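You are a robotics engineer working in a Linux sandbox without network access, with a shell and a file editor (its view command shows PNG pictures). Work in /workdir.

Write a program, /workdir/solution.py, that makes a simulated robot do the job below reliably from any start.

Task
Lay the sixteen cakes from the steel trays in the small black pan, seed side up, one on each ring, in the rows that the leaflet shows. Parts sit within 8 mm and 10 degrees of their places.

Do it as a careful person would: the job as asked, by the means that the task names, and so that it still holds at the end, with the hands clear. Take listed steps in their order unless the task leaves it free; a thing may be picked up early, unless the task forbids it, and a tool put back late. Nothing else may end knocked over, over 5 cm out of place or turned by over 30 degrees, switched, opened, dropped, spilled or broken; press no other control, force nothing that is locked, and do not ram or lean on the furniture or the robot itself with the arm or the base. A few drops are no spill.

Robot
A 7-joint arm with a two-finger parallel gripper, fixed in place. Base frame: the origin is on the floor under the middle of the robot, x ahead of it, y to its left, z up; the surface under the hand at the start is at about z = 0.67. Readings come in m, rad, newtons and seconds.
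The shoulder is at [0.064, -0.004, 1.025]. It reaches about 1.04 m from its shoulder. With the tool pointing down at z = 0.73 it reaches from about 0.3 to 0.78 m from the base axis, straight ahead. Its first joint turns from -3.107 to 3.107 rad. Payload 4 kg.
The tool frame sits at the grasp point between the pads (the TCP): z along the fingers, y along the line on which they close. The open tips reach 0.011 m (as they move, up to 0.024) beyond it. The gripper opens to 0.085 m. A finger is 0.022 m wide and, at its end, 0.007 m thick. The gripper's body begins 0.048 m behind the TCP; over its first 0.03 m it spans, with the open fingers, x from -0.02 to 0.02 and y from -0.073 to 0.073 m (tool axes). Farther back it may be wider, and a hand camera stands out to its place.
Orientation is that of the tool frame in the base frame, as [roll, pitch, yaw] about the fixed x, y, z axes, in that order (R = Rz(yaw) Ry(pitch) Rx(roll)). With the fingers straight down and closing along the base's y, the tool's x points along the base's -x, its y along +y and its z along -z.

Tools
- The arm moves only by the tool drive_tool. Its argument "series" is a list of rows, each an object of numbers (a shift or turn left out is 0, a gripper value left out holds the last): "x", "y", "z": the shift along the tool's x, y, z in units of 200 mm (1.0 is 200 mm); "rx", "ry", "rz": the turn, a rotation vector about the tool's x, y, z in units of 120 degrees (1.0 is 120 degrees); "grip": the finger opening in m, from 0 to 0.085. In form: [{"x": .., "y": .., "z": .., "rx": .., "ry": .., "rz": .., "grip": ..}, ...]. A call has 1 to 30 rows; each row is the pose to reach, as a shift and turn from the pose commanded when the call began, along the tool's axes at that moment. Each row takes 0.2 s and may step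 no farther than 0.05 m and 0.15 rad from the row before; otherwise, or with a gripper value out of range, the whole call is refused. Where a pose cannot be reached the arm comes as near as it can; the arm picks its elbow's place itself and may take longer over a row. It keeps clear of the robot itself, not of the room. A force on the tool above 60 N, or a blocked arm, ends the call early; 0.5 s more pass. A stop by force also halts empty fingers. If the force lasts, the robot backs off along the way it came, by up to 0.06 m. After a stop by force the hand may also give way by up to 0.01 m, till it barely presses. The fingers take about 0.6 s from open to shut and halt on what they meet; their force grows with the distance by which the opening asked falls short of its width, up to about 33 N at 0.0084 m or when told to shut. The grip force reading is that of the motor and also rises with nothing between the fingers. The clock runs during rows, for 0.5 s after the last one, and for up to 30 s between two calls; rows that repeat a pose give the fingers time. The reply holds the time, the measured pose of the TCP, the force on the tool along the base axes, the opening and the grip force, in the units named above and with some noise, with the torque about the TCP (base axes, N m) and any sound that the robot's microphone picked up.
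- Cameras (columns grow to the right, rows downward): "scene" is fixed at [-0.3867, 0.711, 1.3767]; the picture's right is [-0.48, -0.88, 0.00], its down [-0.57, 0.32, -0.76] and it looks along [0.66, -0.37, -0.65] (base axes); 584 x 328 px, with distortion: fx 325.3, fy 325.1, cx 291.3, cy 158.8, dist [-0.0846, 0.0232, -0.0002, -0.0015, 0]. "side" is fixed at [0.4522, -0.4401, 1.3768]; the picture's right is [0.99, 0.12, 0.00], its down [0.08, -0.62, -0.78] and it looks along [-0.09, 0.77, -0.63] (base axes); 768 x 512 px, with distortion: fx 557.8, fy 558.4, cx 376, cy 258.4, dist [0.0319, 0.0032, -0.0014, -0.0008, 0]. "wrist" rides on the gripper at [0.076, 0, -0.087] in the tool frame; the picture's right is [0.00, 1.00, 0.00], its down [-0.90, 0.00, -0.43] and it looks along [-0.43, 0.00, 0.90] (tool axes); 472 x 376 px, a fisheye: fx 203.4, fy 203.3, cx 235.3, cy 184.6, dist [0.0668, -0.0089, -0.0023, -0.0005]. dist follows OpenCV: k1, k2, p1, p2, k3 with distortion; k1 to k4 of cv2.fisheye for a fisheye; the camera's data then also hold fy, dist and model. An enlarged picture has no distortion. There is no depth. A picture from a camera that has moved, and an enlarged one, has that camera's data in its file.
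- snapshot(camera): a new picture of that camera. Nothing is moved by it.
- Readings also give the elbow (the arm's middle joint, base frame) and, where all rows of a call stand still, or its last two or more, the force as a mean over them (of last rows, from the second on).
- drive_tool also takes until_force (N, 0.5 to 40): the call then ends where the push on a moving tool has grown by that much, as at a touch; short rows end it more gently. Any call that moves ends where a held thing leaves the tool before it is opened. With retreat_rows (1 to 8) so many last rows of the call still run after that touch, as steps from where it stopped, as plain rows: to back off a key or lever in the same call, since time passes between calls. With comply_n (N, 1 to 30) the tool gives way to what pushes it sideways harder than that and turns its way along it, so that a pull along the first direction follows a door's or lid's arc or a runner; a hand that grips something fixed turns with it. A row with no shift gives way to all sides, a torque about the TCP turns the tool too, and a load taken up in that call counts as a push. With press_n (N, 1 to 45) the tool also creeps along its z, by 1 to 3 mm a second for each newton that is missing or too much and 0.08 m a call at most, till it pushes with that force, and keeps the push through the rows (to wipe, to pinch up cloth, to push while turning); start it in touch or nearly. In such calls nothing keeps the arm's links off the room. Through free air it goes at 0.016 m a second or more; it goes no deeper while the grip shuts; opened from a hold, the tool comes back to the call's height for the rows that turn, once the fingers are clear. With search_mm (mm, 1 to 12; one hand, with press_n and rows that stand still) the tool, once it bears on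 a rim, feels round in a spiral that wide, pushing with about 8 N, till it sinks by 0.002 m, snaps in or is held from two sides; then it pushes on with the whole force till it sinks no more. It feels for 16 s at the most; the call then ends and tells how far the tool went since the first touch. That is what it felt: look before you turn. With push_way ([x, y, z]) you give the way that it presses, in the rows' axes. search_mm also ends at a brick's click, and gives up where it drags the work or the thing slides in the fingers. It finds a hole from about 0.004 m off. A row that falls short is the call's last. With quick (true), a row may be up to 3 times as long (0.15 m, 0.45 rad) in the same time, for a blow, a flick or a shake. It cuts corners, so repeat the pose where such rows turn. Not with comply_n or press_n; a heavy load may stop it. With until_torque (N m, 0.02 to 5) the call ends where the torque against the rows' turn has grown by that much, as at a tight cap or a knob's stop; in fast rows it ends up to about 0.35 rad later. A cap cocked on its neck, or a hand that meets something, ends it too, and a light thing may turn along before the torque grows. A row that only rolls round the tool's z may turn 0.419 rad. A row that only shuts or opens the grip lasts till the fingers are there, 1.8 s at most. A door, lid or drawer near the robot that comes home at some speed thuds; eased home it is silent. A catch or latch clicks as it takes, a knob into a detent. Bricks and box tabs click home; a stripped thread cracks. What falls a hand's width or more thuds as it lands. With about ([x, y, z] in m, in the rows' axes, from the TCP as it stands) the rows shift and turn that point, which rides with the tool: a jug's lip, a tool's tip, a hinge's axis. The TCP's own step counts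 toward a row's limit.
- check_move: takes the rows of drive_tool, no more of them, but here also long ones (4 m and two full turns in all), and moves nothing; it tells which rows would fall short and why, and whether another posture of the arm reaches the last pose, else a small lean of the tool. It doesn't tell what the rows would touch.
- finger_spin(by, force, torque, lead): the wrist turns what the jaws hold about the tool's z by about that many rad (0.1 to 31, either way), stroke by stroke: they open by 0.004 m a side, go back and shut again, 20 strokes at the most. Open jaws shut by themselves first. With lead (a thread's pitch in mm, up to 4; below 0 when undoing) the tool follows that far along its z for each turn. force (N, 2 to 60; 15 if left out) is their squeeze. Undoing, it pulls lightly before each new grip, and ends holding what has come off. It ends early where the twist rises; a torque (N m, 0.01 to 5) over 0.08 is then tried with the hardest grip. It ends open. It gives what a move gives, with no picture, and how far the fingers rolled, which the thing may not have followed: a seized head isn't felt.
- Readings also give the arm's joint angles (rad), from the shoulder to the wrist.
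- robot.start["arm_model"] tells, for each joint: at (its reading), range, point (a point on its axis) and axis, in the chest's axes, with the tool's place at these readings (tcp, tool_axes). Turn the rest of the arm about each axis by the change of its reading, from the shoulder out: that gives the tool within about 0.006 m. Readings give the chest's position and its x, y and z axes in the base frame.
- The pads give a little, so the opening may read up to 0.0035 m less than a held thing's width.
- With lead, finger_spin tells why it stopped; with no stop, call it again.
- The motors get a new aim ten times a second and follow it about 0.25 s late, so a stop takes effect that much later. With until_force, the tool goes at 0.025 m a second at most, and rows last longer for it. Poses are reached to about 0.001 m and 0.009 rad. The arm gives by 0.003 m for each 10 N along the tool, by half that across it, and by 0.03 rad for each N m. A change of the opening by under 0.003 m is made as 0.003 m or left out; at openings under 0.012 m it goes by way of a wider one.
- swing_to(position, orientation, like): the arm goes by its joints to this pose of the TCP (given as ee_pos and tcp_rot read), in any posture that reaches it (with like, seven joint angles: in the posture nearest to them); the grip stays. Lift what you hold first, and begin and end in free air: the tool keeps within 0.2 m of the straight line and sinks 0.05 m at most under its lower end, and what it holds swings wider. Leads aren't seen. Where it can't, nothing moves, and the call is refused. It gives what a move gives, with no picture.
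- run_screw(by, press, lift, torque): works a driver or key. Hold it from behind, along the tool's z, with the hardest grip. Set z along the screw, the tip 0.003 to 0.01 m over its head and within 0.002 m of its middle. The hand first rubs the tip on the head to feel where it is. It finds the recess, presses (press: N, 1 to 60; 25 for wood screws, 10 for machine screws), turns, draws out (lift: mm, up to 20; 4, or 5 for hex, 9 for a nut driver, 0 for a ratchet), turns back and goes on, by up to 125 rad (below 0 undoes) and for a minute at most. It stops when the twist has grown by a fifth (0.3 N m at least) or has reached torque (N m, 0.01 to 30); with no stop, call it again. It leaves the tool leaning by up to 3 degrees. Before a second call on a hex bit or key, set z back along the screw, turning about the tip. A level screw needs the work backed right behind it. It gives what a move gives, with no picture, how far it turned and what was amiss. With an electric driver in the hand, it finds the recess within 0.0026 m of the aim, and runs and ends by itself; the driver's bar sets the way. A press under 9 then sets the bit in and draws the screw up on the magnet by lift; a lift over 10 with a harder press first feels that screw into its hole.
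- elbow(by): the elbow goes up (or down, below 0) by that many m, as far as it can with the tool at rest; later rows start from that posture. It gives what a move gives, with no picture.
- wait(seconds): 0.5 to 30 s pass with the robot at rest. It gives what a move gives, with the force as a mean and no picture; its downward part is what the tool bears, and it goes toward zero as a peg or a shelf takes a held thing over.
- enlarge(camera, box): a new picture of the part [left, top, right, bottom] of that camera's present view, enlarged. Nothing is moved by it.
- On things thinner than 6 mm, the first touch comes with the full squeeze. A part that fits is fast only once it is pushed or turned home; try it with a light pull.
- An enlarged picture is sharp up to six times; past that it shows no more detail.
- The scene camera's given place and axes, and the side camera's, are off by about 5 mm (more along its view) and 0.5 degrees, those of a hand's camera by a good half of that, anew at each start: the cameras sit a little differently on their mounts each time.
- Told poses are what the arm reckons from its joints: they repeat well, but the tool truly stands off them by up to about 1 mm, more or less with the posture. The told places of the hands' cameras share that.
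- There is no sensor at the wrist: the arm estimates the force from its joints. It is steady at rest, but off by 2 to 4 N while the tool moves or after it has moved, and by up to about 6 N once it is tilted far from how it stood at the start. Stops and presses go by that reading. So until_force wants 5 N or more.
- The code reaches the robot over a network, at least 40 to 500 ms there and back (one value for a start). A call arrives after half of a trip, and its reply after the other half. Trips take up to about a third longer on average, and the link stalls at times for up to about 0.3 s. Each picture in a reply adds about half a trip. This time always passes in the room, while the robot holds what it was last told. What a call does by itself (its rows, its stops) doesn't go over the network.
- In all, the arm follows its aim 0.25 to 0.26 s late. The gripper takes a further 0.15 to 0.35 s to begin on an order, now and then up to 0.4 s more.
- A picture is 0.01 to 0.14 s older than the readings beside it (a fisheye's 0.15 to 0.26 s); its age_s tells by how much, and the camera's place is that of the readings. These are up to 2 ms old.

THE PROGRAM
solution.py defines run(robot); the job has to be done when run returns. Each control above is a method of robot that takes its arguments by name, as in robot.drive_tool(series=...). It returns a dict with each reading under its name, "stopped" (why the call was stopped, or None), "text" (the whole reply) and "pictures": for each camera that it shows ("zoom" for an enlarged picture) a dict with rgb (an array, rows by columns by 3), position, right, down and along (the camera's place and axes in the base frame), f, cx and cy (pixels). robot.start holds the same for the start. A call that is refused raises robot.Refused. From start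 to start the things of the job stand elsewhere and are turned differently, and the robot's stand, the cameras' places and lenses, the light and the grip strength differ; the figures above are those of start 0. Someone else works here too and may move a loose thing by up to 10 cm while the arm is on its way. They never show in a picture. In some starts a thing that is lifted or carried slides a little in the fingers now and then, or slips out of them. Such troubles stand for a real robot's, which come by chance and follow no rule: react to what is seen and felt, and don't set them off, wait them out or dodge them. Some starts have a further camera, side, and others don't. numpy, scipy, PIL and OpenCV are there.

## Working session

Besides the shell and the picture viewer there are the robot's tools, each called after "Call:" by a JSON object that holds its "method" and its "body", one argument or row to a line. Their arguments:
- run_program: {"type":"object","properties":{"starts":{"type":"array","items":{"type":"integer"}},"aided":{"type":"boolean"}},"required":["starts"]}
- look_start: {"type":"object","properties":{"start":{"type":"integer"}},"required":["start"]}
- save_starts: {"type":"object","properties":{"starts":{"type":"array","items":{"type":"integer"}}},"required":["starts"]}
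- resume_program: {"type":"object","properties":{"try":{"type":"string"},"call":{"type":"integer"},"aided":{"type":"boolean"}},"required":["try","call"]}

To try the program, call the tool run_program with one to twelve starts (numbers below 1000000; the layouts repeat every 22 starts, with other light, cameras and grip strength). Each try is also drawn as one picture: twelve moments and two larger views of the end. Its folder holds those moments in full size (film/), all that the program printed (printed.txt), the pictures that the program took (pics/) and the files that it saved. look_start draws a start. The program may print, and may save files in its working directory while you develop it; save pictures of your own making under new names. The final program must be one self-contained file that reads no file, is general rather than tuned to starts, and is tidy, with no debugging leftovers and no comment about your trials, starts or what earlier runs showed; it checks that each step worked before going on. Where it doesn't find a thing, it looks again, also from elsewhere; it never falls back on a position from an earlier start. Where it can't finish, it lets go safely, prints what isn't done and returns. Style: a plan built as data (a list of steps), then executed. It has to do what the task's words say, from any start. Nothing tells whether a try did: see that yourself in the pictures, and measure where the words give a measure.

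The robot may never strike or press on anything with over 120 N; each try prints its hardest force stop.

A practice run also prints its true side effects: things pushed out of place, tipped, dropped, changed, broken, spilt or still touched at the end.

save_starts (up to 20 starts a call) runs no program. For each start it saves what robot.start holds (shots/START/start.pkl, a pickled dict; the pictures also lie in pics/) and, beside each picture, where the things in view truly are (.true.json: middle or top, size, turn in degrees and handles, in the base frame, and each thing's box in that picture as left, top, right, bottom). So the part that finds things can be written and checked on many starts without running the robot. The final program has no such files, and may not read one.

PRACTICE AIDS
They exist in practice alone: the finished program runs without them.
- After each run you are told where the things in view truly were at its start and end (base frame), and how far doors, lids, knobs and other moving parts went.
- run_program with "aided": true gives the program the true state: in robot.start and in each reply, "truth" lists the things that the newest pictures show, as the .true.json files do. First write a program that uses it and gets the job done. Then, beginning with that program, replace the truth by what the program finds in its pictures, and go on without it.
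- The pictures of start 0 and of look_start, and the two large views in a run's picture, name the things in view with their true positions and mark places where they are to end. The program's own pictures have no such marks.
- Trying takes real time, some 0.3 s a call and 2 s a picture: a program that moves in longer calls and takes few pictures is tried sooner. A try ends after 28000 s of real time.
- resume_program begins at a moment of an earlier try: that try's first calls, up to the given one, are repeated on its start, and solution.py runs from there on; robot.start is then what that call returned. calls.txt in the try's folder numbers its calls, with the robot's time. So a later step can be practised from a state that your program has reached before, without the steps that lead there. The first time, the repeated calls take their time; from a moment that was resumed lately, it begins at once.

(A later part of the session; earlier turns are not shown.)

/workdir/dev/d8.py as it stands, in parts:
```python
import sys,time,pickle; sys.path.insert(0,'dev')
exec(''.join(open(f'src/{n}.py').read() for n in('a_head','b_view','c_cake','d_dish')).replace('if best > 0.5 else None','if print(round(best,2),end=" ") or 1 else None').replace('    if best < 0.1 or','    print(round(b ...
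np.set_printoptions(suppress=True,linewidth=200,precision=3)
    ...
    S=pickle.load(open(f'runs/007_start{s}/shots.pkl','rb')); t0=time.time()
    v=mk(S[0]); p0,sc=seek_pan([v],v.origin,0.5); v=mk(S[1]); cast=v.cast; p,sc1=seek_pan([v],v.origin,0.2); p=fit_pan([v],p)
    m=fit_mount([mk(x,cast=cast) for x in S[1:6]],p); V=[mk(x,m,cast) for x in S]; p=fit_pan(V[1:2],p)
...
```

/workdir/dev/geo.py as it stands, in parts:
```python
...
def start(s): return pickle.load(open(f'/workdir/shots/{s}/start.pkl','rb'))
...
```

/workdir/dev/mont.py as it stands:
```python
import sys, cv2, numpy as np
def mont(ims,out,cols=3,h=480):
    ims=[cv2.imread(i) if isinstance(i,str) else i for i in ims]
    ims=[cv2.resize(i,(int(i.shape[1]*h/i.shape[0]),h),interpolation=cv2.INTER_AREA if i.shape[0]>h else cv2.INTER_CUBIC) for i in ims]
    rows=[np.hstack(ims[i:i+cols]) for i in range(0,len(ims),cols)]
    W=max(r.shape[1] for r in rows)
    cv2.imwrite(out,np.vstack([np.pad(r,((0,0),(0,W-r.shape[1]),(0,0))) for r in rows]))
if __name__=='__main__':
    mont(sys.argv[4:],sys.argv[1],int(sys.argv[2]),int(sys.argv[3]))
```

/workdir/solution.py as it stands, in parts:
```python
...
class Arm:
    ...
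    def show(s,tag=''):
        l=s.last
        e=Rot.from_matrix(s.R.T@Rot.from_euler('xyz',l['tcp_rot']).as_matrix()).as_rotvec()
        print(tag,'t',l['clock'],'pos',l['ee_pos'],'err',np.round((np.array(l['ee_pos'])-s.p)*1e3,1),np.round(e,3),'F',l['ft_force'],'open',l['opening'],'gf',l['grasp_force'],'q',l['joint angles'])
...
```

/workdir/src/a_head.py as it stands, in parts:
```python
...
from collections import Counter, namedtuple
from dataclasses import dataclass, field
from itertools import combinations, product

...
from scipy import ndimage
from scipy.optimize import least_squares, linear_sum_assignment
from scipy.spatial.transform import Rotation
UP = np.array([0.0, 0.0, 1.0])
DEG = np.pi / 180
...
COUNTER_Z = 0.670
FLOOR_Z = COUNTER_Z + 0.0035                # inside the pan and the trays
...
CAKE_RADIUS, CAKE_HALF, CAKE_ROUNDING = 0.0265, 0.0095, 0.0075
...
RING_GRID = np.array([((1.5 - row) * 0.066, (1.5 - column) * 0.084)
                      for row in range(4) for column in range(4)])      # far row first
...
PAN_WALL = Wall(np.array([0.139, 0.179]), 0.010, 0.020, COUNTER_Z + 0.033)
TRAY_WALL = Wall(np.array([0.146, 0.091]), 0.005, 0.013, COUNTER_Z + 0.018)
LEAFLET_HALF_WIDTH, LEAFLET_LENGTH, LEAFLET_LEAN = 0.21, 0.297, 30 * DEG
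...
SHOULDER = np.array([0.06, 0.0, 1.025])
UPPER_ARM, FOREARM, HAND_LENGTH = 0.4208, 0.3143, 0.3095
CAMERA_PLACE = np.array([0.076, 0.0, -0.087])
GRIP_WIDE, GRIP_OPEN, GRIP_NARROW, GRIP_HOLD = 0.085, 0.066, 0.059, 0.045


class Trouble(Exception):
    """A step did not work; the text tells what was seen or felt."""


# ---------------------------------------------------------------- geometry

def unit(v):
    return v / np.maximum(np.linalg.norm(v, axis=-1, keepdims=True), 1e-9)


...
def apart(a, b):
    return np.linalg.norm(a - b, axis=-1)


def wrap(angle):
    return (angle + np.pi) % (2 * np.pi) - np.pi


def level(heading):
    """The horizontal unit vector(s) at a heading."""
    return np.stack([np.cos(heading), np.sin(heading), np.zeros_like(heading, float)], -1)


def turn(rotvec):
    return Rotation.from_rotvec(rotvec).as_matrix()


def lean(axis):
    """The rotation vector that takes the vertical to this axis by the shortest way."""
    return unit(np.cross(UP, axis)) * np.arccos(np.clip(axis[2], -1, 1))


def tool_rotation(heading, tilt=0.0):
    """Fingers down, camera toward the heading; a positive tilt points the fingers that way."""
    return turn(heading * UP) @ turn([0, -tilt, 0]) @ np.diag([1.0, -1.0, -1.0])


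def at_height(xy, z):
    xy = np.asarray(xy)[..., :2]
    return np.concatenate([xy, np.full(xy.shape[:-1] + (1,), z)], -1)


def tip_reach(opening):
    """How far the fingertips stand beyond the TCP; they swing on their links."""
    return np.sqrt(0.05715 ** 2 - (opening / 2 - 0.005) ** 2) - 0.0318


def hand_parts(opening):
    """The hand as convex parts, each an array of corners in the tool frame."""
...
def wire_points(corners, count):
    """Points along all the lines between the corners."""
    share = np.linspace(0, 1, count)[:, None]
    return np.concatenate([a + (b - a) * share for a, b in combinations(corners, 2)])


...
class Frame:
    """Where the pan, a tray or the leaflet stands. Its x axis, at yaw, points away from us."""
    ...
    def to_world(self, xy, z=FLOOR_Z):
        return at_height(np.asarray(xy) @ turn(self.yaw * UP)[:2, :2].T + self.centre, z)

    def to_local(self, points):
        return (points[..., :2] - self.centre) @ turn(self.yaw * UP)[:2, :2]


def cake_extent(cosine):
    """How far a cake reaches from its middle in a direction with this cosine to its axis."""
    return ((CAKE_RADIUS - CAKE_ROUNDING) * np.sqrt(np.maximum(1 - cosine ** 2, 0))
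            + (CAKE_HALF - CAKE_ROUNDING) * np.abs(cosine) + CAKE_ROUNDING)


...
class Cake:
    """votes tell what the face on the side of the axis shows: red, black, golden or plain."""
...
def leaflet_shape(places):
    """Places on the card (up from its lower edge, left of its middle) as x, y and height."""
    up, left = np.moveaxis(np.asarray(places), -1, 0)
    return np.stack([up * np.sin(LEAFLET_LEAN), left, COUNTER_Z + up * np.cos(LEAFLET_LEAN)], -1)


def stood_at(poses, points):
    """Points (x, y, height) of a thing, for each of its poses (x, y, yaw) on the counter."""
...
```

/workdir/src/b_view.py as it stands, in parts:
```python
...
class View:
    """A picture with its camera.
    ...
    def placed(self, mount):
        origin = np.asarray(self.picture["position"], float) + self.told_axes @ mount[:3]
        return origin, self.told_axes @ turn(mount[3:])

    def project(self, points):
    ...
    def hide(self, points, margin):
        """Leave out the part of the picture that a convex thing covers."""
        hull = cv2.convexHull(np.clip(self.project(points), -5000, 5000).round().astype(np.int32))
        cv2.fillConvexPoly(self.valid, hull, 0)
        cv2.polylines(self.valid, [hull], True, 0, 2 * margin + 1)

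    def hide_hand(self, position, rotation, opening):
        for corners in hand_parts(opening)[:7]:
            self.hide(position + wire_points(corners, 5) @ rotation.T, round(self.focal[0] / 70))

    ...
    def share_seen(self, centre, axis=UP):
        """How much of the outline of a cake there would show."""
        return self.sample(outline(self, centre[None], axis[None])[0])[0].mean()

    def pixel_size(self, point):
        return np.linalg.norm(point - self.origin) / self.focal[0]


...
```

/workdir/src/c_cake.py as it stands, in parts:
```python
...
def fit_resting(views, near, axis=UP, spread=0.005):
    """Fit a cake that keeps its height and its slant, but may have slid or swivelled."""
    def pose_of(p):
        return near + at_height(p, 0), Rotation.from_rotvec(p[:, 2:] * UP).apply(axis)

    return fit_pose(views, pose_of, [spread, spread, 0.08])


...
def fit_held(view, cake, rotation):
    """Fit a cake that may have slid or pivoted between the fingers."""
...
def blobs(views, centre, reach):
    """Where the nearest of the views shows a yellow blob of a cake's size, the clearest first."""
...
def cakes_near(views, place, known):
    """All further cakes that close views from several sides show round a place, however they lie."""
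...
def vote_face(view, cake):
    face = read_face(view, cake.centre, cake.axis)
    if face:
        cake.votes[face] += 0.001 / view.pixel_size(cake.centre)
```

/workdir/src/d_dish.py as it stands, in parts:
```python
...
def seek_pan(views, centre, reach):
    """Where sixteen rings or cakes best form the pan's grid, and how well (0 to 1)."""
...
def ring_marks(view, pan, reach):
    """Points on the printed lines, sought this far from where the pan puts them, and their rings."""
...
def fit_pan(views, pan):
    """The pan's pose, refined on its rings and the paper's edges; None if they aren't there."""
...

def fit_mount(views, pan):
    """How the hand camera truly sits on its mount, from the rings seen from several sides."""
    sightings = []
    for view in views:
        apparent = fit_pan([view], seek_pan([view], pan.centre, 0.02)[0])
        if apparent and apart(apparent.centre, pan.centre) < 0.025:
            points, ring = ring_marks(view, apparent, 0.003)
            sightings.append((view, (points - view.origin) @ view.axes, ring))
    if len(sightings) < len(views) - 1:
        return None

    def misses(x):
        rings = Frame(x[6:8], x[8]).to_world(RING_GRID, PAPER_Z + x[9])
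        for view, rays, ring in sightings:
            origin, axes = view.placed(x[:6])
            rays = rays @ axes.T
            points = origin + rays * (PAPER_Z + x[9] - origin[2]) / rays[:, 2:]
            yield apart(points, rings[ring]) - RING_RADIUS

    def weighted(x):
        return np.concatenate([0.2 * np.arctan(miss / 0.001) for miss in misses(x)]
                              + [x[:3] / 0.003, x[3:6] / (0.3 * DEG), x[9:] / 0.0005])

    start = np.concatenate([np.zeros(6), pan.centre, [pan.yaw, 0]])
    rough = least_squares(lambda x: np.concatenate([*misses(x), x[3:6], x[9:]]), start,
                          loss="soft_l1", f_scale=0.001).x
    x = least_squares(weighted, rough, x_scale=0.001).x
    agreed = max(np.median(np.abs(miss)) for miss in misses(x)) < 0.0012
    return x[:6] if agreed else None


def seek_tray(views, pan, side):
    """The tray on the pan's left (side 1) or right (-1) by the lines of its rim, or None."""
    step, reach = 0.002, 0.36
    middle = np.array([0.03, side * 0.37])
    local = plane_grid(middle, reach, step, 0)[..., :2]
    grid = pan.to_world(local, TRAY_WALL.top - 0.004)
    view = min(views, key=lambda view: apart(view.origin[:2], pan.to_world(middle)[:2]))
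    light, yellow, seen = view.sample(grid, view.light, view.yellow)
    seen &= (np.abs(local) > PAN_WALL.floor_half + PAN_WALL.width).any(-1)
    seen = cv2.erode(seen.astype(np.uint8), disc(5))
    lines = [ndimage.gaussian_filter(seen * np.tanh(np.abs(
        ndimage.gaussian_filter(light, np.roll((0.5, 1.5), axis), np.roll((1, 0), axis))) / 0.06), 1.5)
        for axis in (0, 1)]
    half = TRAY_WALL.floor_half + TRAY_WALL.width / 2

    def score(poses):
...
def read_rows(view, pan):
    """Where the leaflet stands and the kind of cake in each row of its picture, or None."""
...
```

```bash
cd /workdir && python3 - <<'E'
s=open('src/d_dish.py').read()
a=s.index('def fit_mount'); b=s.index('def seek_tray')
s=s[:a]+'''def fit_mount(views, pan):
    """How the hand camera truly sits on its mount, from the rings seen from several sides."""
    def misses(x):
        rings = Frame(x[6:8], x[8]).to_world(RING_GRID, PAPER_Z + x[9])
        for view, (points, ring) in zip(views, marks):
            origin, axes = view.placed(x[:6])
            rays = (points - view.origin) @ view.axes @ axes.T
            points = origin + rays * (PAPER_Z + x[9] - origin[2]) / rays[:, 2:]
            yield apart(points, rings[ring]) - RING_RADIUS

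    def weighted(x, slack):
        return np.concatenate([200 * slack * np.arctan(miss / slack) for miss in misses(x)]
                              + [x[:3] / 0.003, x[3:6] / (0.3 * DEG), x[9:] / 0.0005])

    x = np.concatenate([np.zeros(6), pan.centre, [pan.yaw, 0]])
    marks = [ring_marks(view, seek_pan([view], pan.centre, 0.02)[0], 0.005) for view in views]
    for slack in (0.01, 0.001):
        x = least_squares(weighted, x, x_scale=0.001, args=[slack]).x
        for view in views:
            view.origin, view.axes = view.placed(x[:6])
        marks = [ring_marks(view, Frame(x[6:8], x[8]), 0.003) for view in views]
    return x[:6] if all(np.sum(np.abs(miss) < 0.001) > 200 for miss in misses(x)) else None


'''+s[b:]
open('src/d_dish.py','w').write(s)
E
sed -i 's/p=fit_pan(\[v\],p)$/pass/' dev/d8.py
sed -i "s/\.replace('if best > 0.5 else None'/.replace('    return x[:6] if all','    print([(int(np.sum(np.abs(m)<0.001)),len(m)) for m in misses(x)],round(x[9]*1e3,2))\\\\n    return x[:6] if all').replace('if best > 0.5 else None'/" dev/d8.py; python3 dev/d8.py
```

```text
[(543, 544), (517, 517), (506, 506), (433, 433), (505, 506)] 0.25
0 0.96 0.96 [5.246 0.287] [-1.338  1.058 -2.66 ] [-0.19  -0.137 -0.014] 45.08 1.0
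0.33 [ 49. -13.] -15.4 | 0.63 [-62. -78.] 6.9 | 0.32 [-7. 54.] 18.7 | 0.83 [-5. -1.] -1.3 | 2.0
[(533, 533), (510, 511), (486, 486), (381, 384), (474, 477)] 0.04
11 0.88 0.9 [ 3.42  -2.422] [-2.519  2.73  -4.383] [-0.059 -0.148  0.132] 45.1 0.9
0.26 [108.  -7.] -27.7 | 0.84 [  7. -11.] 0.0 | 0.32 [-35. 111.] 35.1 | 0.49 [-2.  7.] -6.0 | 1.5
[(521, 522), (500, 500), (488, 488), (371, 371), (436, 436)] -0.05
19 0.94 0.98 [ 2.304 -4.284] [ 2.068  1.546 -0.824] [-0.178 -0.166 -0.059] -45.14 0.9
0.27 [ -5. -44.] -9.5 | 0.85 [-1.  0.] -1.8 | 0.33 [-130.  193.] 2.7 | 0.84 [ 9. -9.] 0.8 | 1.7
0.16 [0.49 0.01 0.08 0.08] [-0.29 -0.52 -0.01  0.03]
(array([0.239, 0.1  ]), np.float64(-4.217416913980519), ['red', 'black', 'golden', 'golden'])
[(542, 542), (508, 508), (492, 492), (375, 377), (484, 484)] 0.15
3 0.97 0.96 [ 0.31  -2.176] [ 1.285 -1.89   3.352] [ 0.059 -0.146 -0.035] 45.27 0.9
0.27 [ 61. -11.] -17.8 | 0.89 [ 3. -4.] -0.2 | 0.29 [-40.  43.] -12.2 | 0.84 [ 1. -4.] 1.4 | 1.6
0.2 [ 0.65 -0.01  0.07  0.07] [-0.39 -0.59 -0.02  0.06]
(array([0.243, 0.029]), np.float64(8.933885137644582), ['red', 'black', 'golden', 'golden'])
[(518, 520), (514, 517), (486, 487), (371, 374), (477, 480)] -0.01
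43 0.93 0.94 [2.492 2.451] [-2.076  1.275 -4.11 ] [-0.3    0.083 -0.021] 44.8 0.9
0.3 [ 59. -17.] -21.7 | 0.84 [ 0. -2.] -0.9 | 0.33 [-33.  64.] 5.0 | 0.82 [-3.  1.] -1.7 | 1.8
0.18 [ 0.45 -0.    0.08  0.08] [-0.24 -0.58 -0.05 -0.  ]
(array([0.253, 0.047]), np.float64(6.206478911449106), ['red', 'black', 'golden', 'golden'])
[(525, 525), (514, 514), (496, 498), (374, 375), (430, 432)] 0.13
49 0.91 0.96 [1.88  1.684] [2.195 2.093 2.135] [-0.158 -0.144  0.007] 45.16 0.9
0.26 [101.  13.] -14.1 | 0.86 [ 2. -3.] 0.6 | 0.32 [-96.  84.] 25.2 | 0.76 [-2. -0.] 0.2 | 1.8
[(531, 531), (523, 524), (501, 503), (310, 393), (466, 480)] 0.02
58 0.91 0.94 [7.854 4.414] [ 1.859  4.656 -3.198] [-0.265 -0.103 -0.178] 44.68 0.8
0.29 [ 53. -29.] -19.9 | 0.82 [ 1. -3.] -1.5 | 0.31 [-83.   5.] -12.9 | 0.82 [-2.  2.] -2.9 | 1.7
[(525, 527), (515, 515), (482, 483), (365, 365), (459, 459)] -0.06
76 0.89 0.96 [-1.465  3.409] [ 2.136  0.762 -2.146] [-0.371 -0.035 -0.074] 44.81 0.9
0.24 [51. -3.] -11.3 | 0.85 [ 4. -2.] -1.8 | 0.31 [-200. -117.] -8.0 | 0.84 [-4. -1.] -1.6 | 1.7
```

```bash
cd /workdir && cat > dev/d10.py <<'E'
import sys,time,pickle; sys.path.insert(0,'dev')
from mont import mont
import numpy as np
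ims=[]
for s in (0,11,3):
    S=pickle.load(open(f'runs/007_start{s}/shots.pkl','rb'))
    ims+=[x['pic']['rgb'][...,::-1].copy() for x in S if x['tag']=='tray']
mont(ims,'v/a.png',3,376)
E
python3 dev/d10.py
```

```text
(no output)
```

View /workdir/v/a.png

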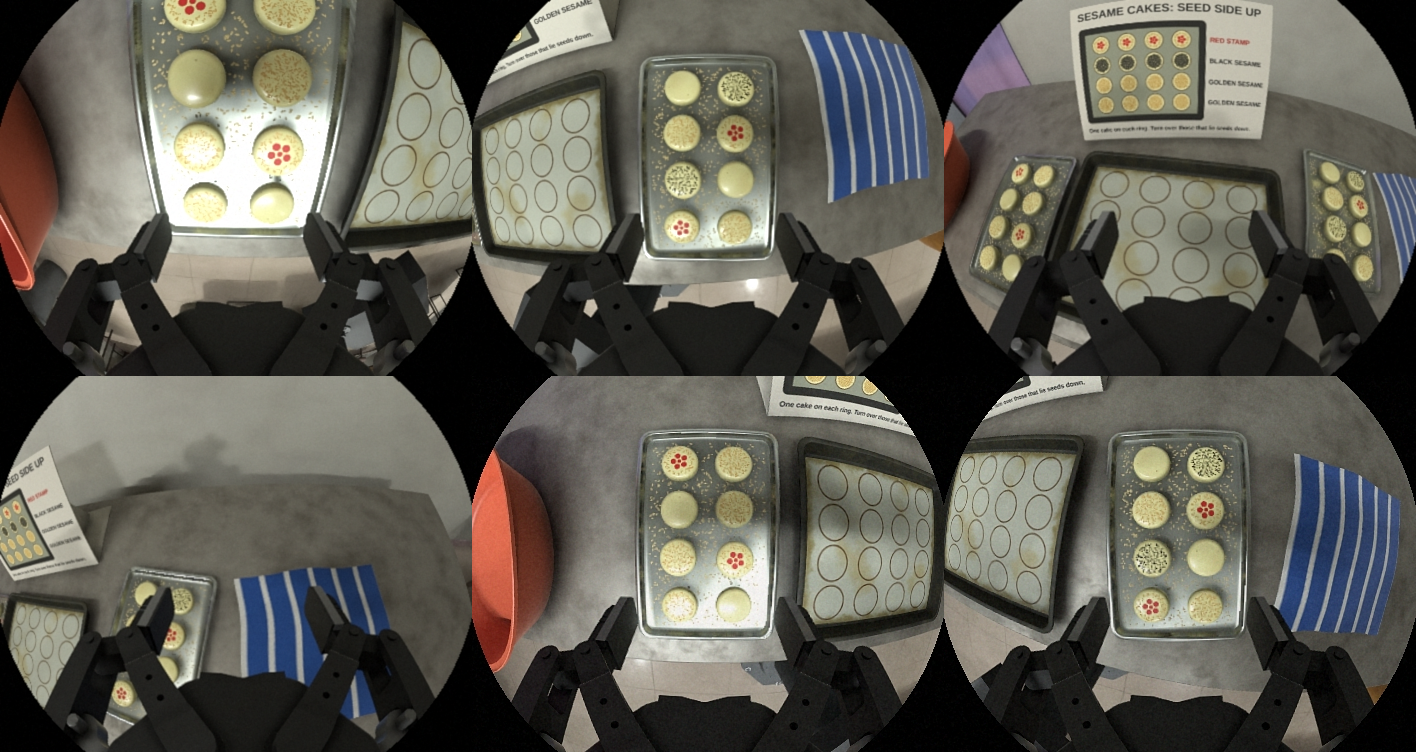

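```bash
cd /workdir && python3 - <<'E'
import pickle,numpy as np
S=pickle.load(open('runs/007_start3/shots.pkl','rb'))
for x in S[6:10]:
    p=x['pic']; print(x['tag'],p['rgb'].shape,{k:v for k,v in p.items() if k!='rgb'})
print(S[12]['read'])
st=pickle.load(open('shots/0/start.pkl','rb')); print(st['arm_model']); print(S[12]['truth'][0])
E
nproc; cat runs/007_start3/calls.txt | head -20; ls runs/007_start3
```

```text
leaflet (376, 472, 3) {'position': array([0.3013, 0.3823, 1.0163]), 'right': array([ 0.7403, -0.6722, -0.0025]), 'down': array([-0.5867, -0.6443, -0.4906]), 'along': array([ 0.3282,  0.3648, -0.8713]), 'f': 203.4, 'cx': 235.3, 'cy': 184.6, 'fy': 203.3, 'dist': array([ 0.0668, -0.0089, -0.0023, -0.0005]), 'model': 'fisheye', 'age_s': 0.169}
leafletz (472, 472, 3) {'position': array([0.3013, 0.3824, 1.0162]), 'right': array([ 0.7403, -0.6722, -0.0026]), 'down': array([-0.5869, -0.6445, -0.4902]), 'along': array([ 0.3279,  0.3644, -0.8716]), 'f': 210.1, 'cx': 236.6, 'cy': 350.3, 'age_s': 0.171}
tray (376, 472, 3) {'position': array([0.1076, 0.6863, 0.9711]), 'right': array([ 0.7175, -0.6967, -0.0011]), 'down': array([-0.6933, -0.7142,  0.0958]), 'along': array([-0.0675, -0.0679, -0.9954]), 'f': 203.4, 'cx': 235.3, 'cy': 184.6, 'fy': 203.3, 'dist': array([ 0.0668, -0.0089, -0.0023, -0.0005]), 'model': 'fisheye', 'age_s': 0.164}
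trayz (472, 472, 3) {'position': array([0.1076, 0.6863, 0.9712]), 'right': array([ 0.7176, -0.6965, -0.0012]), 'down': array([-0.6932, -0.7143,  0.0955]), 'along': array([-0.0673, -0.0676, -0.9954]), 'f': 319.8, 'cx': 236.6, 'cy': 316.4, 'age_s': 0.19}
{'stopped': None, 'text': "clock: 53.1\nee_pos: [0.1091, 0.7444, 0.749]\ntcp_rot: [-3.141, -0.148, 0.799]\nft_force: [-0.1, -0.6, -0.3]\nmoment: [-0.1, -0.03, -0.17]\nopening: 0.0468\ngrasp_force: 4.2\njoint angles: [1.396, 1.403, -0.848, 0.485, -2.169, -1.33, 2.155]\nelbow: [0.139, 0.4071, 1.0999]\njoints allow a turn about the tool's z of: [5.411, -0.873]\nchest position: [-0.0, -0.0002, 1.0246]\nchest axes: [[1.0, 0.0, 0.0], [0.0, 1.0, 0.0], [0.0, 0.0, 1.0]]", 'clock': 53.1, 'ee_pos': [0.1091, 0.7444, 0.749], 'tcp_rot': [-3.141, -0.148, 0.799], 'ft_force': [-0.1, -0.6, -0.3], 'moment': [-0.1, -0.03, -0.17], 'opening': 0.0468, 'grasp_force': 4.2, 'joint angles': [1.396, 1.403, -0.848, 0.485, -2.169, -1.33, 2.155], 'elbow': [0.139, 0.4071, 1.0999], "joints allow a turn about the tool's z of": [5.411, -0.873], 'chest position': [-0.0, -0.0002, 1.0246], 'chest axes': [[1.0, 0.0, 0.0], [0.0, 1.0, 0.0], [0.0, 0.0, 1.0]]}
{'at': [0.79727, 0.3831, -0.00471, 1.50447, 0.00384, 1.25332, 2.33804], 'range': [[-3.05433, 3.05433], [-2.19911, 2.19911], [-3.05433, 3.05433], [0.03491, 2.53073], [-3.05433, 3.05433], [-2.04204, 2.04204], [-3.05433, 3.05433]], 'point': [[0.06, 0.0, -0.1284], [0.0638, -0.0038, 0.0], [0.1233, 0.048, 0.1951], [0.1737, 0.1087, 0.3903], [0.3068, 0.2555, 0.3254], [0.3766, 0.328, 0.2924], [0.3768, 0.328, 0.1249]], 'axis': [[0.0, 0.0, 1.0], [-0.7154, 0.6987, 0.0], [-0.2611, -0.2674, -0.9275], [-0.7185, 0.6956, 0.0018], [-0.6606, -0.6831, 0.3115], [-0.7193, 0.6947, -0.0018], [-0.0018, 0.0008, 1.0]], 'slides': [False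, False, False, False, False, False, False], 'tcp': [0.3771, 0.3279, -0.0171], 'tool_axes': [[-1.0, 0.0008, -0.0018], [0.0008, 1.0, -0.0008], [0.0018, -0.0008, -1.0]]}
{'name': 'red stamped cake', 'centre': [0.118, 0.641, 0.683], 'size': [0.053, 0.053, 0.019], 'yaw': 1.0, 'tilt': 0, 'foot_top_z': [0.673, 0.692]}
2
1 1.6 s drive_tool
2 8.2 s swing_to
3 8.6 s snapshot
4 11.1 s drive_tool
5 11.5 s snapshot
6 14.9 s drive_tool
7 15.4 s snapshot
8 20.8 s drive_tool
9 21.2 s snapshot
10 23.5 s drive_tool
11 23.9 s snapshot
12 27.5 s drive_tool
13 27.9 s snapshot
14 32.8 s drive_tool
15 33.2 s snapshot
16 33.8 s enlarge
17 35.0 s drive_tool
18 38.2 s drive_tool
19 38.6 s snapshot
20 39.2 s enlarge
calls.txt
film
film.png
pics
printed.txt
shots.pkl
solution.py
```

```bash
cd /workdir && cat > src/e_plan.py <<'E'

# ---------------------------------------------------------------- where the hand can go

Pose = namedtuple("Pose", "position rotation")
Hold = namedtuple("Hold", "cost centre axis rotation offset opening")
Grip = namedtuple("Grip", "tilt shift")     # of the fingers, against the cake's axis and middle
SLANTED_GRIPS = [Grip(tilt * DEG, 0) for tilt in (-35, 48, 52)]
GRIPS = ([Grip(tilt * DEG, 0) for tilt in (0, 10, -10, 20, -20, 35)]
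         + [Grip(0, 0.007), Grip(0, -0.007)] + SLANTED_GRIPS)


def azimuth(points):
    return np.arctan2(points[..., 1] - SHOULDER[1], points[..., 0] - SHOULDER[0])


def posture(positions, rotations):
    """For each tool pose: the joint angles with the elbow up, and the leeway left to the arm."""
    fingers = rotations[:, :, 2]
    wrist = positions - HAND_LENGTH * fingers
    span, swing, reach = apart(wrist, SHOULDER), azimuth(wrist), unit(wrist - SHOULDER)
    bend = np.arccos(np.clip((span ** 2 - UPPER_ARM ** 2 - FOREARM ** 2)
                             / (2 * UPPER_ARM * FOREARM), -1, 1))
    rise = np.arctan2(FOREARM * np.sin(bend), UPPER_ARM + FOREARM * np.cos(bend))
    droop = np.arccos(reach[:, 2]) - rise
    forearm = Rotation.from_euler("ZY", np.c_[swing, droop + bend])
    hand = forearm.inv() * Rotation.from_matrix(rotations * (-1, -1, 1))
    roll, pitch, spin = hand.as_euler("ZYZ").T
    least_pitch = angle_between(reach, fingers) - (bend - rise)     # a straight wrist winds up
    leeway = np.min([10 * (0.724 - span), 5 * (span - 0.29), least_pitch - 0.2, 1.95 - pitch,
                     2.95 - np.abs(spin), 2.95 - np.abs(swing)], 0)
    return np.c_[swing, droop, 0 * swing, bend, -roll, pitch, -spin], leeway


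def strain(positions, rotations):
    """How awkward each tool pose is for the arm; infinite where it is out of reach."""
    joints, leeway = posture(positions, rotations)
    return np.where(leeway < 0, np.inf,
                    2 * np.maximum(1 - leeway / 0.4, 0) ** 2 + 0.15 * joints[:, 6] ** 2)


@lru_cache(maxsize=None)
def hand_points(opening):
    """Points all over the hand, and where its pads pass as they close on a cake."""
    parts = hand_parts(opening) + hand_parts(2 * CAKE_RADIUS + 0.002)[0:6:3]
    points = np.concatenate([wire_points(part, 4 + int(np.ptp(part[:, 2]) / 0.012))
                             for part in parts])
    cells = np.round(points / np.where(points[:, 2:] > -0.01, 0.002, 0.012))
    return points[np.unique(cells, axis=0, return_index=True)[1]]


@dataclass
class Kitchen:
    """What is known of the counter. A cake in the hand isn't among the cakes."""
    pan: Frame = None
    leaflet: Frame = None
    rows: list = None
    trays: dict = field(default_factory=dict)
    cakes: list = field(default_factory=list)

    @property
    def rings(self):
        """Where the cakes' middles are to end."""
        return self.pan.to_world(RING_GRID, FLOOR_Z + CAKE_HALF)

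    @property
    def ceiling(self):
        """The height at which the hand passes over all rims and cakes."""
        tops = [cake.centre[2] + cake_extent(cake.axis[2]) for cake in self.cakes]
        return max(tops + [PAN_WALL.top]) + 0.018

    def without(self, cake):
        return replace(self, cakes=[other for other in self.cakes if other is not cake])

    def in_place(self, cake):
        misses = apart(self.rings, cake.centre)
        return cake.flat and misses.min() < 0.0045 and cake.face == self.rows[misses.argmin() // 4]

    def in_pan(self, cake):
        return (np.abs(self.pan.to_local(cake.centre)) < PAN_WALL.floor_half).all()

    def distance(self, points):
        """From the points to the nearest cake or wall of a dish."""
        gaps = [cake.distance(points) for cake in self.cakes]
        for dish, wall in [(self.pan, PAN_WALL), *product(self.trays.values(), [TRAY_WALL])]:
            corner = np.maximum(np.abs(dish.to_local(points)) - wall.floor_half + 0.012, 0)
            out = np.linalg.norm(corner, axis=-1) - 0.012 + np.minimum(
                (np.abs(dish.to_local(points)) - wall.floor_half + 0.012).max(-1), 0)
            inner = wall.flare * np.minimum((points[..., 2] - FLOOR_Z) / (wall.top - FLOOR_Z), 1)
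            gaps.append(np.max([inner - out, out - wall.width, points[..., 2] - wall.top], 0))
        return np.min(gaps, 0)

    def leaflet_distance(self, points):
        """From the points to the card and its stand."""
        if self.leaflet is None:
            return np.ones(points.shape[:-1])
        x, y = np.moveaxis(self.leaflet.to_local(points), -1, 0)
        z = points[..., 2] - COUNTER_Z
        cos, sin = np.cos(LEAFLET_LEAN), np.sin(LEAFLET_LEAN)
        return np.max([z * sin - x * cos, np.abs(y) - LEAFLET_HALF_WIDTH,
                       z - LEAFLET_LENGTH * cos], 0)

    def beyond_dishes(self, points):
        """How far the points reach into the low space beside the dishes, where other things stand."""
        outs = [(np.abs(dish.to_local(points)) - wall.floor_half).max(-1) - wall.width
                for dish, wall in [(self.pan, PAN_WALL), *product(self.trays.values(), [TRAY_WALL])]]
        return np.minimum(np.min(outs, 0) - 0.02, COUNTER_Z + 0.125 - points[..., 2])

    def crowding(self, positions, rotations, opening):
        """How hemmed in the hand is in each pose; infinite where it would touch something."""
        hand = hand_points(opening)
        points = positions[:, None] + hand @ rotations.transpose(0, 2, 1)
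        tips, height = hand[:, 2] > -0.02, points[..., 2] - FLOOR_Z
        gap = np.minimum(self.leaflet_distance(points) - 0.012,
                         np.where(tips, np.sign(height), height - 0.008))
        low = points[..., 2] < self.ceiling
        gap[low] = np.minimum(gap[low], self.distance(points[low]))
        gap = np.min(gap - 0.003 * ~tips, 1)
        return np.where(gap < 0.0005, np.inf, 6 * np.maximum(1 - gap / 0.011, 0) ** 2
                        + 60 * np.maximum(self.beyond_dishes(points).max(1), 0))

    def free_spots(self, height):
        """Places on the trays with room for a cake."""
        local = list(product(np.linspace(-0.102, 0.102, 7), (-0.04, 0, 0.04)))
        spots = np.concatenate([tray.to_world(local, FLOOR_Z + CAKE_HALF)
                                for tray in self.trays.values()])
        return at_height(spots[self.distance(spots) > CAKE_RADIUS + 0.005], FLOOR_Z + height)

    def lift_needed(self, positions, rotations, opening, load):
        """How far each pose has to rise to clear everything; load is a cake in the tool frame."""
        upward = rotations[:, 2]
        lowest = (hand_points(opening) @ upward.T).min(0)
        if load:
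            lowest = np.minimum(lowest, upward @ load.centre - cake_extent(upward @ load.axis))
        return np.maximum(self.ceiling - positions[:, 2] - lowest, 0)

    def above(self, pose, opening, load=None):
        lift = self.lift_needed(pose.position[None], pose.rotation[None], opening, load)
        return Pose(pose.position + lift * UP, pose.rotation)


def grip_offset(grip):
    """The cake's middle in the tool frame: on the pads, with the tips just clear of the floor."""
    sin, cos = abs(np.sin(grip.tilt)) + 1e-9, np.cos(grip.tilt)
    under, pad = CAKE_HALF - 0.002, 0.011
    depth = max(0.0053, (under - pad * sin) / cos)
    aside = np.sign(grip.tilt) * ((under - depth * cos) / sin - pad)
    return np.array([grip.shift + aside, 0, tip_reach(0.052) - depth])


def holds(kitchen, centres, axes, grip):
    """For each of these cake poses, the best way for the hand to have this grip on it."""
    offset = grip_offset(grip)
    upright = np.array([tool_rotation(heading * DEG, grip.tilt) for heading in range(0, 360, 10)])
    first = np.where(axes[:, 2] > 0.999, kitchen.pan.yaw, np.arctan2(axes[:, 1], axes[:, 0]))
    rotations = (turn(lean(axes)) @ turn(first[:, None] * UP))[:, None] @ upright
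    positions = centres[:, None] - rotations @ offset
    skew = np.abs(rotations[..., 2, 1])
    costs = np.where((skew < 0.1 + 0.45 * axes[:, 2:]) & (rotations[..., 2, 2] < -0.5),
                     4 * skew, np.inf)
    if np.isfinite(costs).any():
        costs[np.isfinite(costs)] += strain(positions[np.isfinite(costs)],
                                            rotations[np.isfinite(costs)])
    result = []
    for k, cost in enumerate(costs):
        options = [Hold(np.inf, centres[k], axes[k], None, offset, None)]
        ways = np.flatnonzero(np.isfinite(cost))
        for opening, extra in ((GRIP_OPEN, 0), (GRIP_NARROW, 2.5)):
            if len(ways) and cost.min() + extra < options[-1].cost:
                total = cost[ways] + extra + kitchen.crowding(positions[k, ways],
                                                              rotations[k, ways], opening)
                options.append(Hold(total.min(), centres[k], axes[k],
                                    rotations[k, ways[total.argmin()]], offset, opening))
        result.append(min(options, key=lambda hold: hold.cost))
    return result


def plan_move(kitchen, centre, axis, goals, grips):
    """The holds at both ends for bringing a cake's axis to the best of the goals, or None.

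    goals are three arrays: centres, axes and costs.
    """
    least, move = np.inf, None
    for grip in grips:
        pick = holds(kitchen, centre[None], axis[None], grip)[0]
        cost = pick.cost + 2 * abs(grip.tilt) + 500 * abs(grip.shift)
        hopeful = cost + goals[2] < least
        if hopeful.any():
            centres, axes, extras = (part[hopeful] for part in goals)
            for place, extra in zip(holds(kitchen, centres, axes, grip), extras):
                if cost + place.cost + extra < least:
                    least, move = cost + place.cost + extra, (pick, place)
    return move


def ring_goals(kitchen, ring):
    centres = kitchen.rings[ring:ring + 1]
    return centres, UP[None], np.where(kitchen.distance(centres) > CAKE_RADIUS + 0.001, 0, np.inf)


def flat_goals(kitchen, near):
    centres = kitchen.free_spots(CAKE_HALF)
    return centres, np.tile(UP, (len(centres), 1)), 4 * apart(centres, near)


def edge_goals(kitchen, near):
    """Ways to stand a cake on a tray so that it can be taken again and laid on its other face."""
    spots, ways = kitchen.free_spots(CAKE_RADIUS), level(np.arange(0, 360, 20) * DEG)
    centres, axes = np.repeat(spots, len(ways), 0), np.tile(ways, (len(spots), 1))
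    again = [[hold.cost for hold in holds(kitchen, centres, -axes, grip)] for grip in SLANTED_GRIPS]
    return centres, axes, np.min(again, 0) + 6 * apart(centres, near)


def viewpoint(kitchen, target, distance, heading, tilt):
    """A pose from which the camera sees the target, as near to this heading and tilt as may be."""
    options = np.array(list(product(np.arange(-180, 180, 15), np.arange(-30, 51, 5)))) * DEG
    rotations = np.array([tool_rotation(heading + swivel, slant) for swivel, slant in options])
    positions = target - rotations @ (CAMERA_PLACE + distance * CAMERA_SIGHT)
    askew = angle_between(rotations @ CAMERA_SIGHT, tool_rotation(heading, tilt) @ CAMERA_SIGHT)
    cost = (8 * askew + 1.5 * np.abs(options[:, 0]) + strain(positions, rotations)
            + kitchen.crowding(positions, rotations, GRIP_WIDE))
    if not np.isfinite(cost.min()):
        raise Trouble("the camera can't get to where it should look")
    return kitchen.above(Pose(positions[cost.argmin()], rotations[cost.argmin()]), GRIP_WIDE)


def route(kitchen, start, end, opening, load):
    """Closely spaced poses over the rims and cakes, round the leaflet and within easy reach."""
    def attitude(pose):
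        leaning = lean(-pose.rotation[:, 2])
        x, y, _ = turn(-leaning) @ pose.rotation[:, 0]
        heading = np.arctan2(y, x)
        return turn(-heading * UP) @ leaning, wrap(heading - azimuth(pose.position))

    (lean_0, swivel_0), (lean_1, swivel_1) = attitude(start), attitude(end)
    share = np.linspace(0, 1, 41)[:, None]
    paces = (share, 1 - (1 - share) ** 3, share ** 3)
    best = (-0.15, None)
    for inward, lean_pace, swivel_pace in product((0, 0.05, -0.05, 0.11, 0.18, -0.12), paces, paces):
        positions = start.position + share * (end.position - start.position)
        positions -= inward * np.sin(np.pi * share) * level(azimuth(positions))
        headings = azimuth(positions)[:, None] + swivel_0 + swivel_pace * (swivel_1 - swivel_0)
        rotations = turn(headings * UP) @ turn(lean_0 + lean_pace * (lean_1 - lean_0)) * (1, -1, -1)
        positions[:, 2] += kitchen.lift_needed(positions, rotations, opening, load)
        points = positions[:, None] + hand_points(opening) @ rotations.transpose(0, 2, 1)
        spare = [posture(positions, rotations)[1],
                 20 * (kitchen.leaflet_distance(points).min(1) - 0.025)]
        worst = min(np.min(values) - min(values[0], values[-1], 0) for values in spare)
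        if worst > best[0]:
            best = (worst, list(map(Pose, positions, rotations)))
        if worst >= -0.01:
            break
    if best[1] is None:
        raise Trouble("no free way for the hand")
    return best[1]

E
cat > src/f_arm.py <<'E'

# ---------------------------------------------------------------- moving the arm

def step_between(a, b):
    """The shift and the turn from one pose to another, along the first one's axes."""
    return ((b.position - a.position) @ a.rotation,
            Rotation.from_matrix(a.rotation.T @ b.rotation).as_rotvec())


def between(a, b, share):
    shift, twist = step_between(a, b)
    return Pose(a.position + share * a.rotation @ shift, a.rotation @ turn(share * twist))


class Arm:
    """Drives the tool and makes sure that it arrives. pose is measured, aim is commanded."""

    def __init__(self, robot):
        self.robot = robot
        self.opening = GRIP_WIDE
        self.note(robot.start)

    def note(self, reply):
        self.reading = reply
        self.pose = self.aim = Pose(np.array(reply["ee_pos"], float),
                                    Rotation.from_euler("xyz", reply["tcp_rot"]).as_matrix())

    @property
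    def holding(self):
        return self.opening == GRIP_HOLD and self.reading["grasp_force"] > 0.8

    @property
    def wound_up(self):
        joints = self.reading["joint angles"]
        return abs(joints[2]) > 1.5 or abs(joints[4]) > 2.5 or joints[5] < 0 or abs(joints[6]) > 3

    def command(self, control, **arguments):
        try:
            self.note(control(**arguments))
        except self.robot.Refused as refusal:
            raise Trouble(f"a move was refused: {refusal}") from refusal
        if self.reading["stopped"]:
            raise Trouble(f"a move was stopped: {self.reading['stopped']}")

    def drive(self, poses, opening=None, **options):
        grip = {} if opening is None else {"grip": opening}
        self.opening = opening or self.opening
        for k in range(0, len(poses), 30):
            part = poses[k:k + 30]
            rows = [np.append(shift / 0.2, twist / (120 * DEG)).tolist()
                    for shift, twist in (step_between(self.aim, pose) for pose in part)]
            self.command(self.robot.drive_tool, **options, series=[
                dict(zip(("x", "y", "z", "rx", "ry", "rz"), row), **grip) for row in rows])
            shift, twist = map(np.linalg.norm, step_between(self.pose, part[-1]))
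            if shift > 0.006 or twist > 0.04:
                raise Trouble(f"the hand fell short by {shift:.3f} m and {twist:.2f} rad")
            self.aim = between(part[-1], self.pose, 0.5)

    def follow(self, path, pace=1.0, opening=None, **options):
        """Go through the poses, easing in and out, and come to rest."""
        path = [self.aim] + path
        spans = [max(np.linalg.norm(shift) / 0.044, np.linalg.norm(twist) / 0.125, 1e-6) / pace
                 for shift, twist in map(step_between, path, path[1:])]
        count = np.arange(int(sum(spans)) + 3)
        speeds = np.minimum(np.minimum(count, count[::-1]) + 1, 3)
        times = np.interp(np.cumsum(speeds) / speeds.sum() * sum(spans),
                          np.cumsum([0] + spans), np.arange(len(path)))
        poses = [between(path[int(t)], path[int(t) + 1], t % 1) for t in times[:-1]]
        self.drive(poses + path[-1:] * 2, opening, **options)

    def lower(self, pose):
        """Go straight there, slowly, and stop at a touch."""
        self.follow([pose], pace=0.3, until_force=8)

    def set_opening(self, opening):
        self.drive([self.aim] * 2, opening)

    def raise_elbow(self):
        if abs(self.reading["joint angles"][2]) > 0.6:
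            with suppress(Trouble):
                self.command(self.robot.elbow, by=0.3)

    def swing_up(self, heading):
        """Rise over everything, then take the plain posture that looks down toward the heading."""
        position, rotation = self.pose
        reach = min(apart(position[:2], SHOULDER[:2]), 0.55)
        over = at_height(SHOULDER + reach * level(azimuth(position)), 1.05)
        with suppress(Trouble):
            self.follow([Pose(at_height(position, max(position[2], 0.78)), rotation),
                         Pose(over, rotation)], opening=GRIP_WIDE)
        if self.pose.position[2] < 0.98:
            raise Trouble("the hand can't rise")
        position = at_height(SHOULDER + 0.42 * level(heading), 1.08)
        rotation = tool_rotation(heading, 20 * DEG)
        self.command(self.robot.swing_to, position=position.tolist(),
                     orientation=Rotation.from_matrix(rotation).as_euler("xyz").tolist(),
                     like=posture(position[None], rotation[None])[0][0].tolist())

E
cat > src/g_look.py <<'E'

# ---------------------------------------------------------------- looking round

class Lookout:
    """Takes the hand camera round the counter and keeps what is known of the kitchen fresh."""

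    SWIVELS = (0, 40 * DEG, -40 * DEG)

    def __init__(self, arm, kitchen):
        self.arm, self.kitchen = arm, kitchen
        self.mount, self.cast = np.zeros(6), None
        self.wide = None

    def picture(self, around=None, reach=0.0):
        """A view from where the hand is; an enlarged one of a place in the last wide one."""
        if around is None:
            picture = self.arm.robot.snapshot(camera="wrist")["pictures"]["wrist"]
            view = self.wide = View(picture, self.mount, self.cast)
        else:
            half = min(reach / self.wide.pixel_size(around), 120)
            middle = np.clip(self.wide.project(around), half,
                             np.array(self.wide.valid.shape[::-1]) - half - 1)
            box = np.append(middle - half, middle + half).astype(int).tolist()
            picture = self.arm.robot.enlarge(camera="wrist", box=box)["pictures"]["zoom"]
            view = View(picture, self.mount, self.cast)
        view.hide_hand(*self.arm.pose, self.arm.reading["opening"])
        return view

    def look_at(self, target, distance, heading, tilt=20 * DEG):
        pose = viewpoint(self.kitchen, target, distance, heading, tilt)
        self.arm.raise_elbow()
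        self.arm.follow(route(self.kitchen, self.arm.aim, pose, GRIP_WIDE, None), opening=GRIP_WIDE)
        return self.picture()

    def survey(self, attempt):
        """Find everything anew. Later attempts look from elsewhere, and more closely."""
        swivels = np.roll(self.SWIVELS, -attempt)
        if self.kitchen.pan is None or self.arm.wound_up:
            self.search_pan()
        self.read_leaflet()
        if self.cast is None:
            self.calibrate()
        views = self.find_pan(swivels) + self.find_tray(1, swivels) + self.find_tray(-1, swivels)
        self.find_cakes(views, attempt)

    def search_pan(self):
        ahead = azimuth(self.arm.pose.position)
        for swivel in (0, 0.7, -0.7, -1.4, 1.4):
            self.arm.swing_up(np.clip(ahead + swivel, -2.9, 2.9))
            view = self.picture()
            pan, likeness = seek_pan([view], view.origin, 0.5)
            if likeness > 0.4:
                self.kitchen.pan = pan
                return
        raise Trouble("the pan isn't to be seen")

    def read_leaflet(self):
        pan = self.kitchen.pan
        for aside, distance in ((0.05, 0.47), (-0.07, 0.52), (0.15, 0.55)):
            view = self.look_at(pan.to_world((0.29, aside)), distance, pan.yaw, 40 * DEG)
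            reading = read_rows(view, pan)
            if reading:
                self.kitchen.leaflet, self.kitchen.rows = reading
                return
        self.kitchen.pan = None
        raise Trouble("the leaflet can't be read")

    def calibrate(self):
        """Measure the camera's mount and colour cast on the pan's printed paper."""
        pan = self.kitchen.pan
        views = [self.look_at(pan.to_world((0, aside)), distance, pan.yaw + swivel * DEG, tilt * DEG)
                 for aside, distance, swivel, tilt in
                 ((0, 0.33, 0, 20), (0, 0.26, 75, 0), (0, 0.2, 0, 0), (0, 0.26, -75, 0),
                  (0, 0.24, -60, 35))]
        pan = seek_pan(views[:1], pan.centre, 0.12)[0]
        mount = fit_mount(views, pan)
        if mount is None:
            self.kitchen.pan = None
            raise Trouble("the views of the pan don't agree")
        self.kitchen.pan, self.mount, self.cast = pan, mount, views[0].cast

    def find_pan(self, swivels):
        pan = self.kitchen.pan
        for swivel in swivels:
            view = self.look_at(pan.to_world((0, 0)), 0.34, pan.yaw + swivel)
            rough, likeness = seek_pan([view], pan.centre, 0.14)
            if likeness > 0.3:
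                centred, pan = apart(rough.centre, pan.centre) < 0.03, rough
                self.kitchen.pan = fit_pan([view], pan)
                if self.kitchen.pan and centred:
                    return self.with_close_ups(view, pan)
                self.kitchen.pan = pan
        self.kitchen.pan = None
        raise Trouble("the pan isn't where it was")

    def find_tray(self, side, swivels):
        pan = self.kitchen.pan
        guess = self.kitchen.trays.get(side, Frame(pan.to_world((0.04, side * 0.36))[:2], pan.yaw))
        for swivel, distance in zip(swivels, (0.35, 0.42, 0.47)):
            view = self.look_at(guess.to_world((0, 0)), distance, guess.yaw + swivel)
            tray = seek_tray(view, pan, side)
            if tray:
                self.kitchen.trays[side] = tray
                return self.with_close_ups(view, tray)
        raise Trouble("a tray isn't to be seen")

    def with_close_ups(self, view, dish):
        """The view, and enlarged ones that between them show all the blobs about the dish."""
        views, places = [view], blobs([view], dish.centre, 0.22)
        places = places[apart(places[:, :2], dish.centre) < 0.18]
        while len(places):
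            group = apart(places, places[apart(places[:, :2], dish.centre).argmax()]) < 0.122
            views.append(self.picture(places[group].mean(0), 0.11))
            places = places[~group]
        return views

    def find_cakes(self, views, attempt):
        """Take lone flat cakes from the overviews; look round any others from three sides."""
        kitchen = self.kitchen
        card = leaflet_shape(list(product((0, LEAFLET_LENGTH),
                                          (-LEAFLET_HALF_WIDTH, LEAFLET_HALF_WIDTH))))
        card = stood_at([np.append(kitchen.leaflet.centre, kitchen.leaflet.yaw)], card)[0]
        wide = [view for view in views if view.model == "fisheye"]
        for view in wide:
            view.hide(wire_points(card, 6), 2)
        fits = []
        for place in blobs(wide, kitchen.pan.centre, 0.75):
            sharpest = min(views, key=lambda view: view.pixel_size(place)
                           + (view.share_seen(place) < 0.95))
            centre, _, match = fit_resting([sharpest], place)
            cake = Cake(centre, UP)
            vote_face(sharpest, cake)
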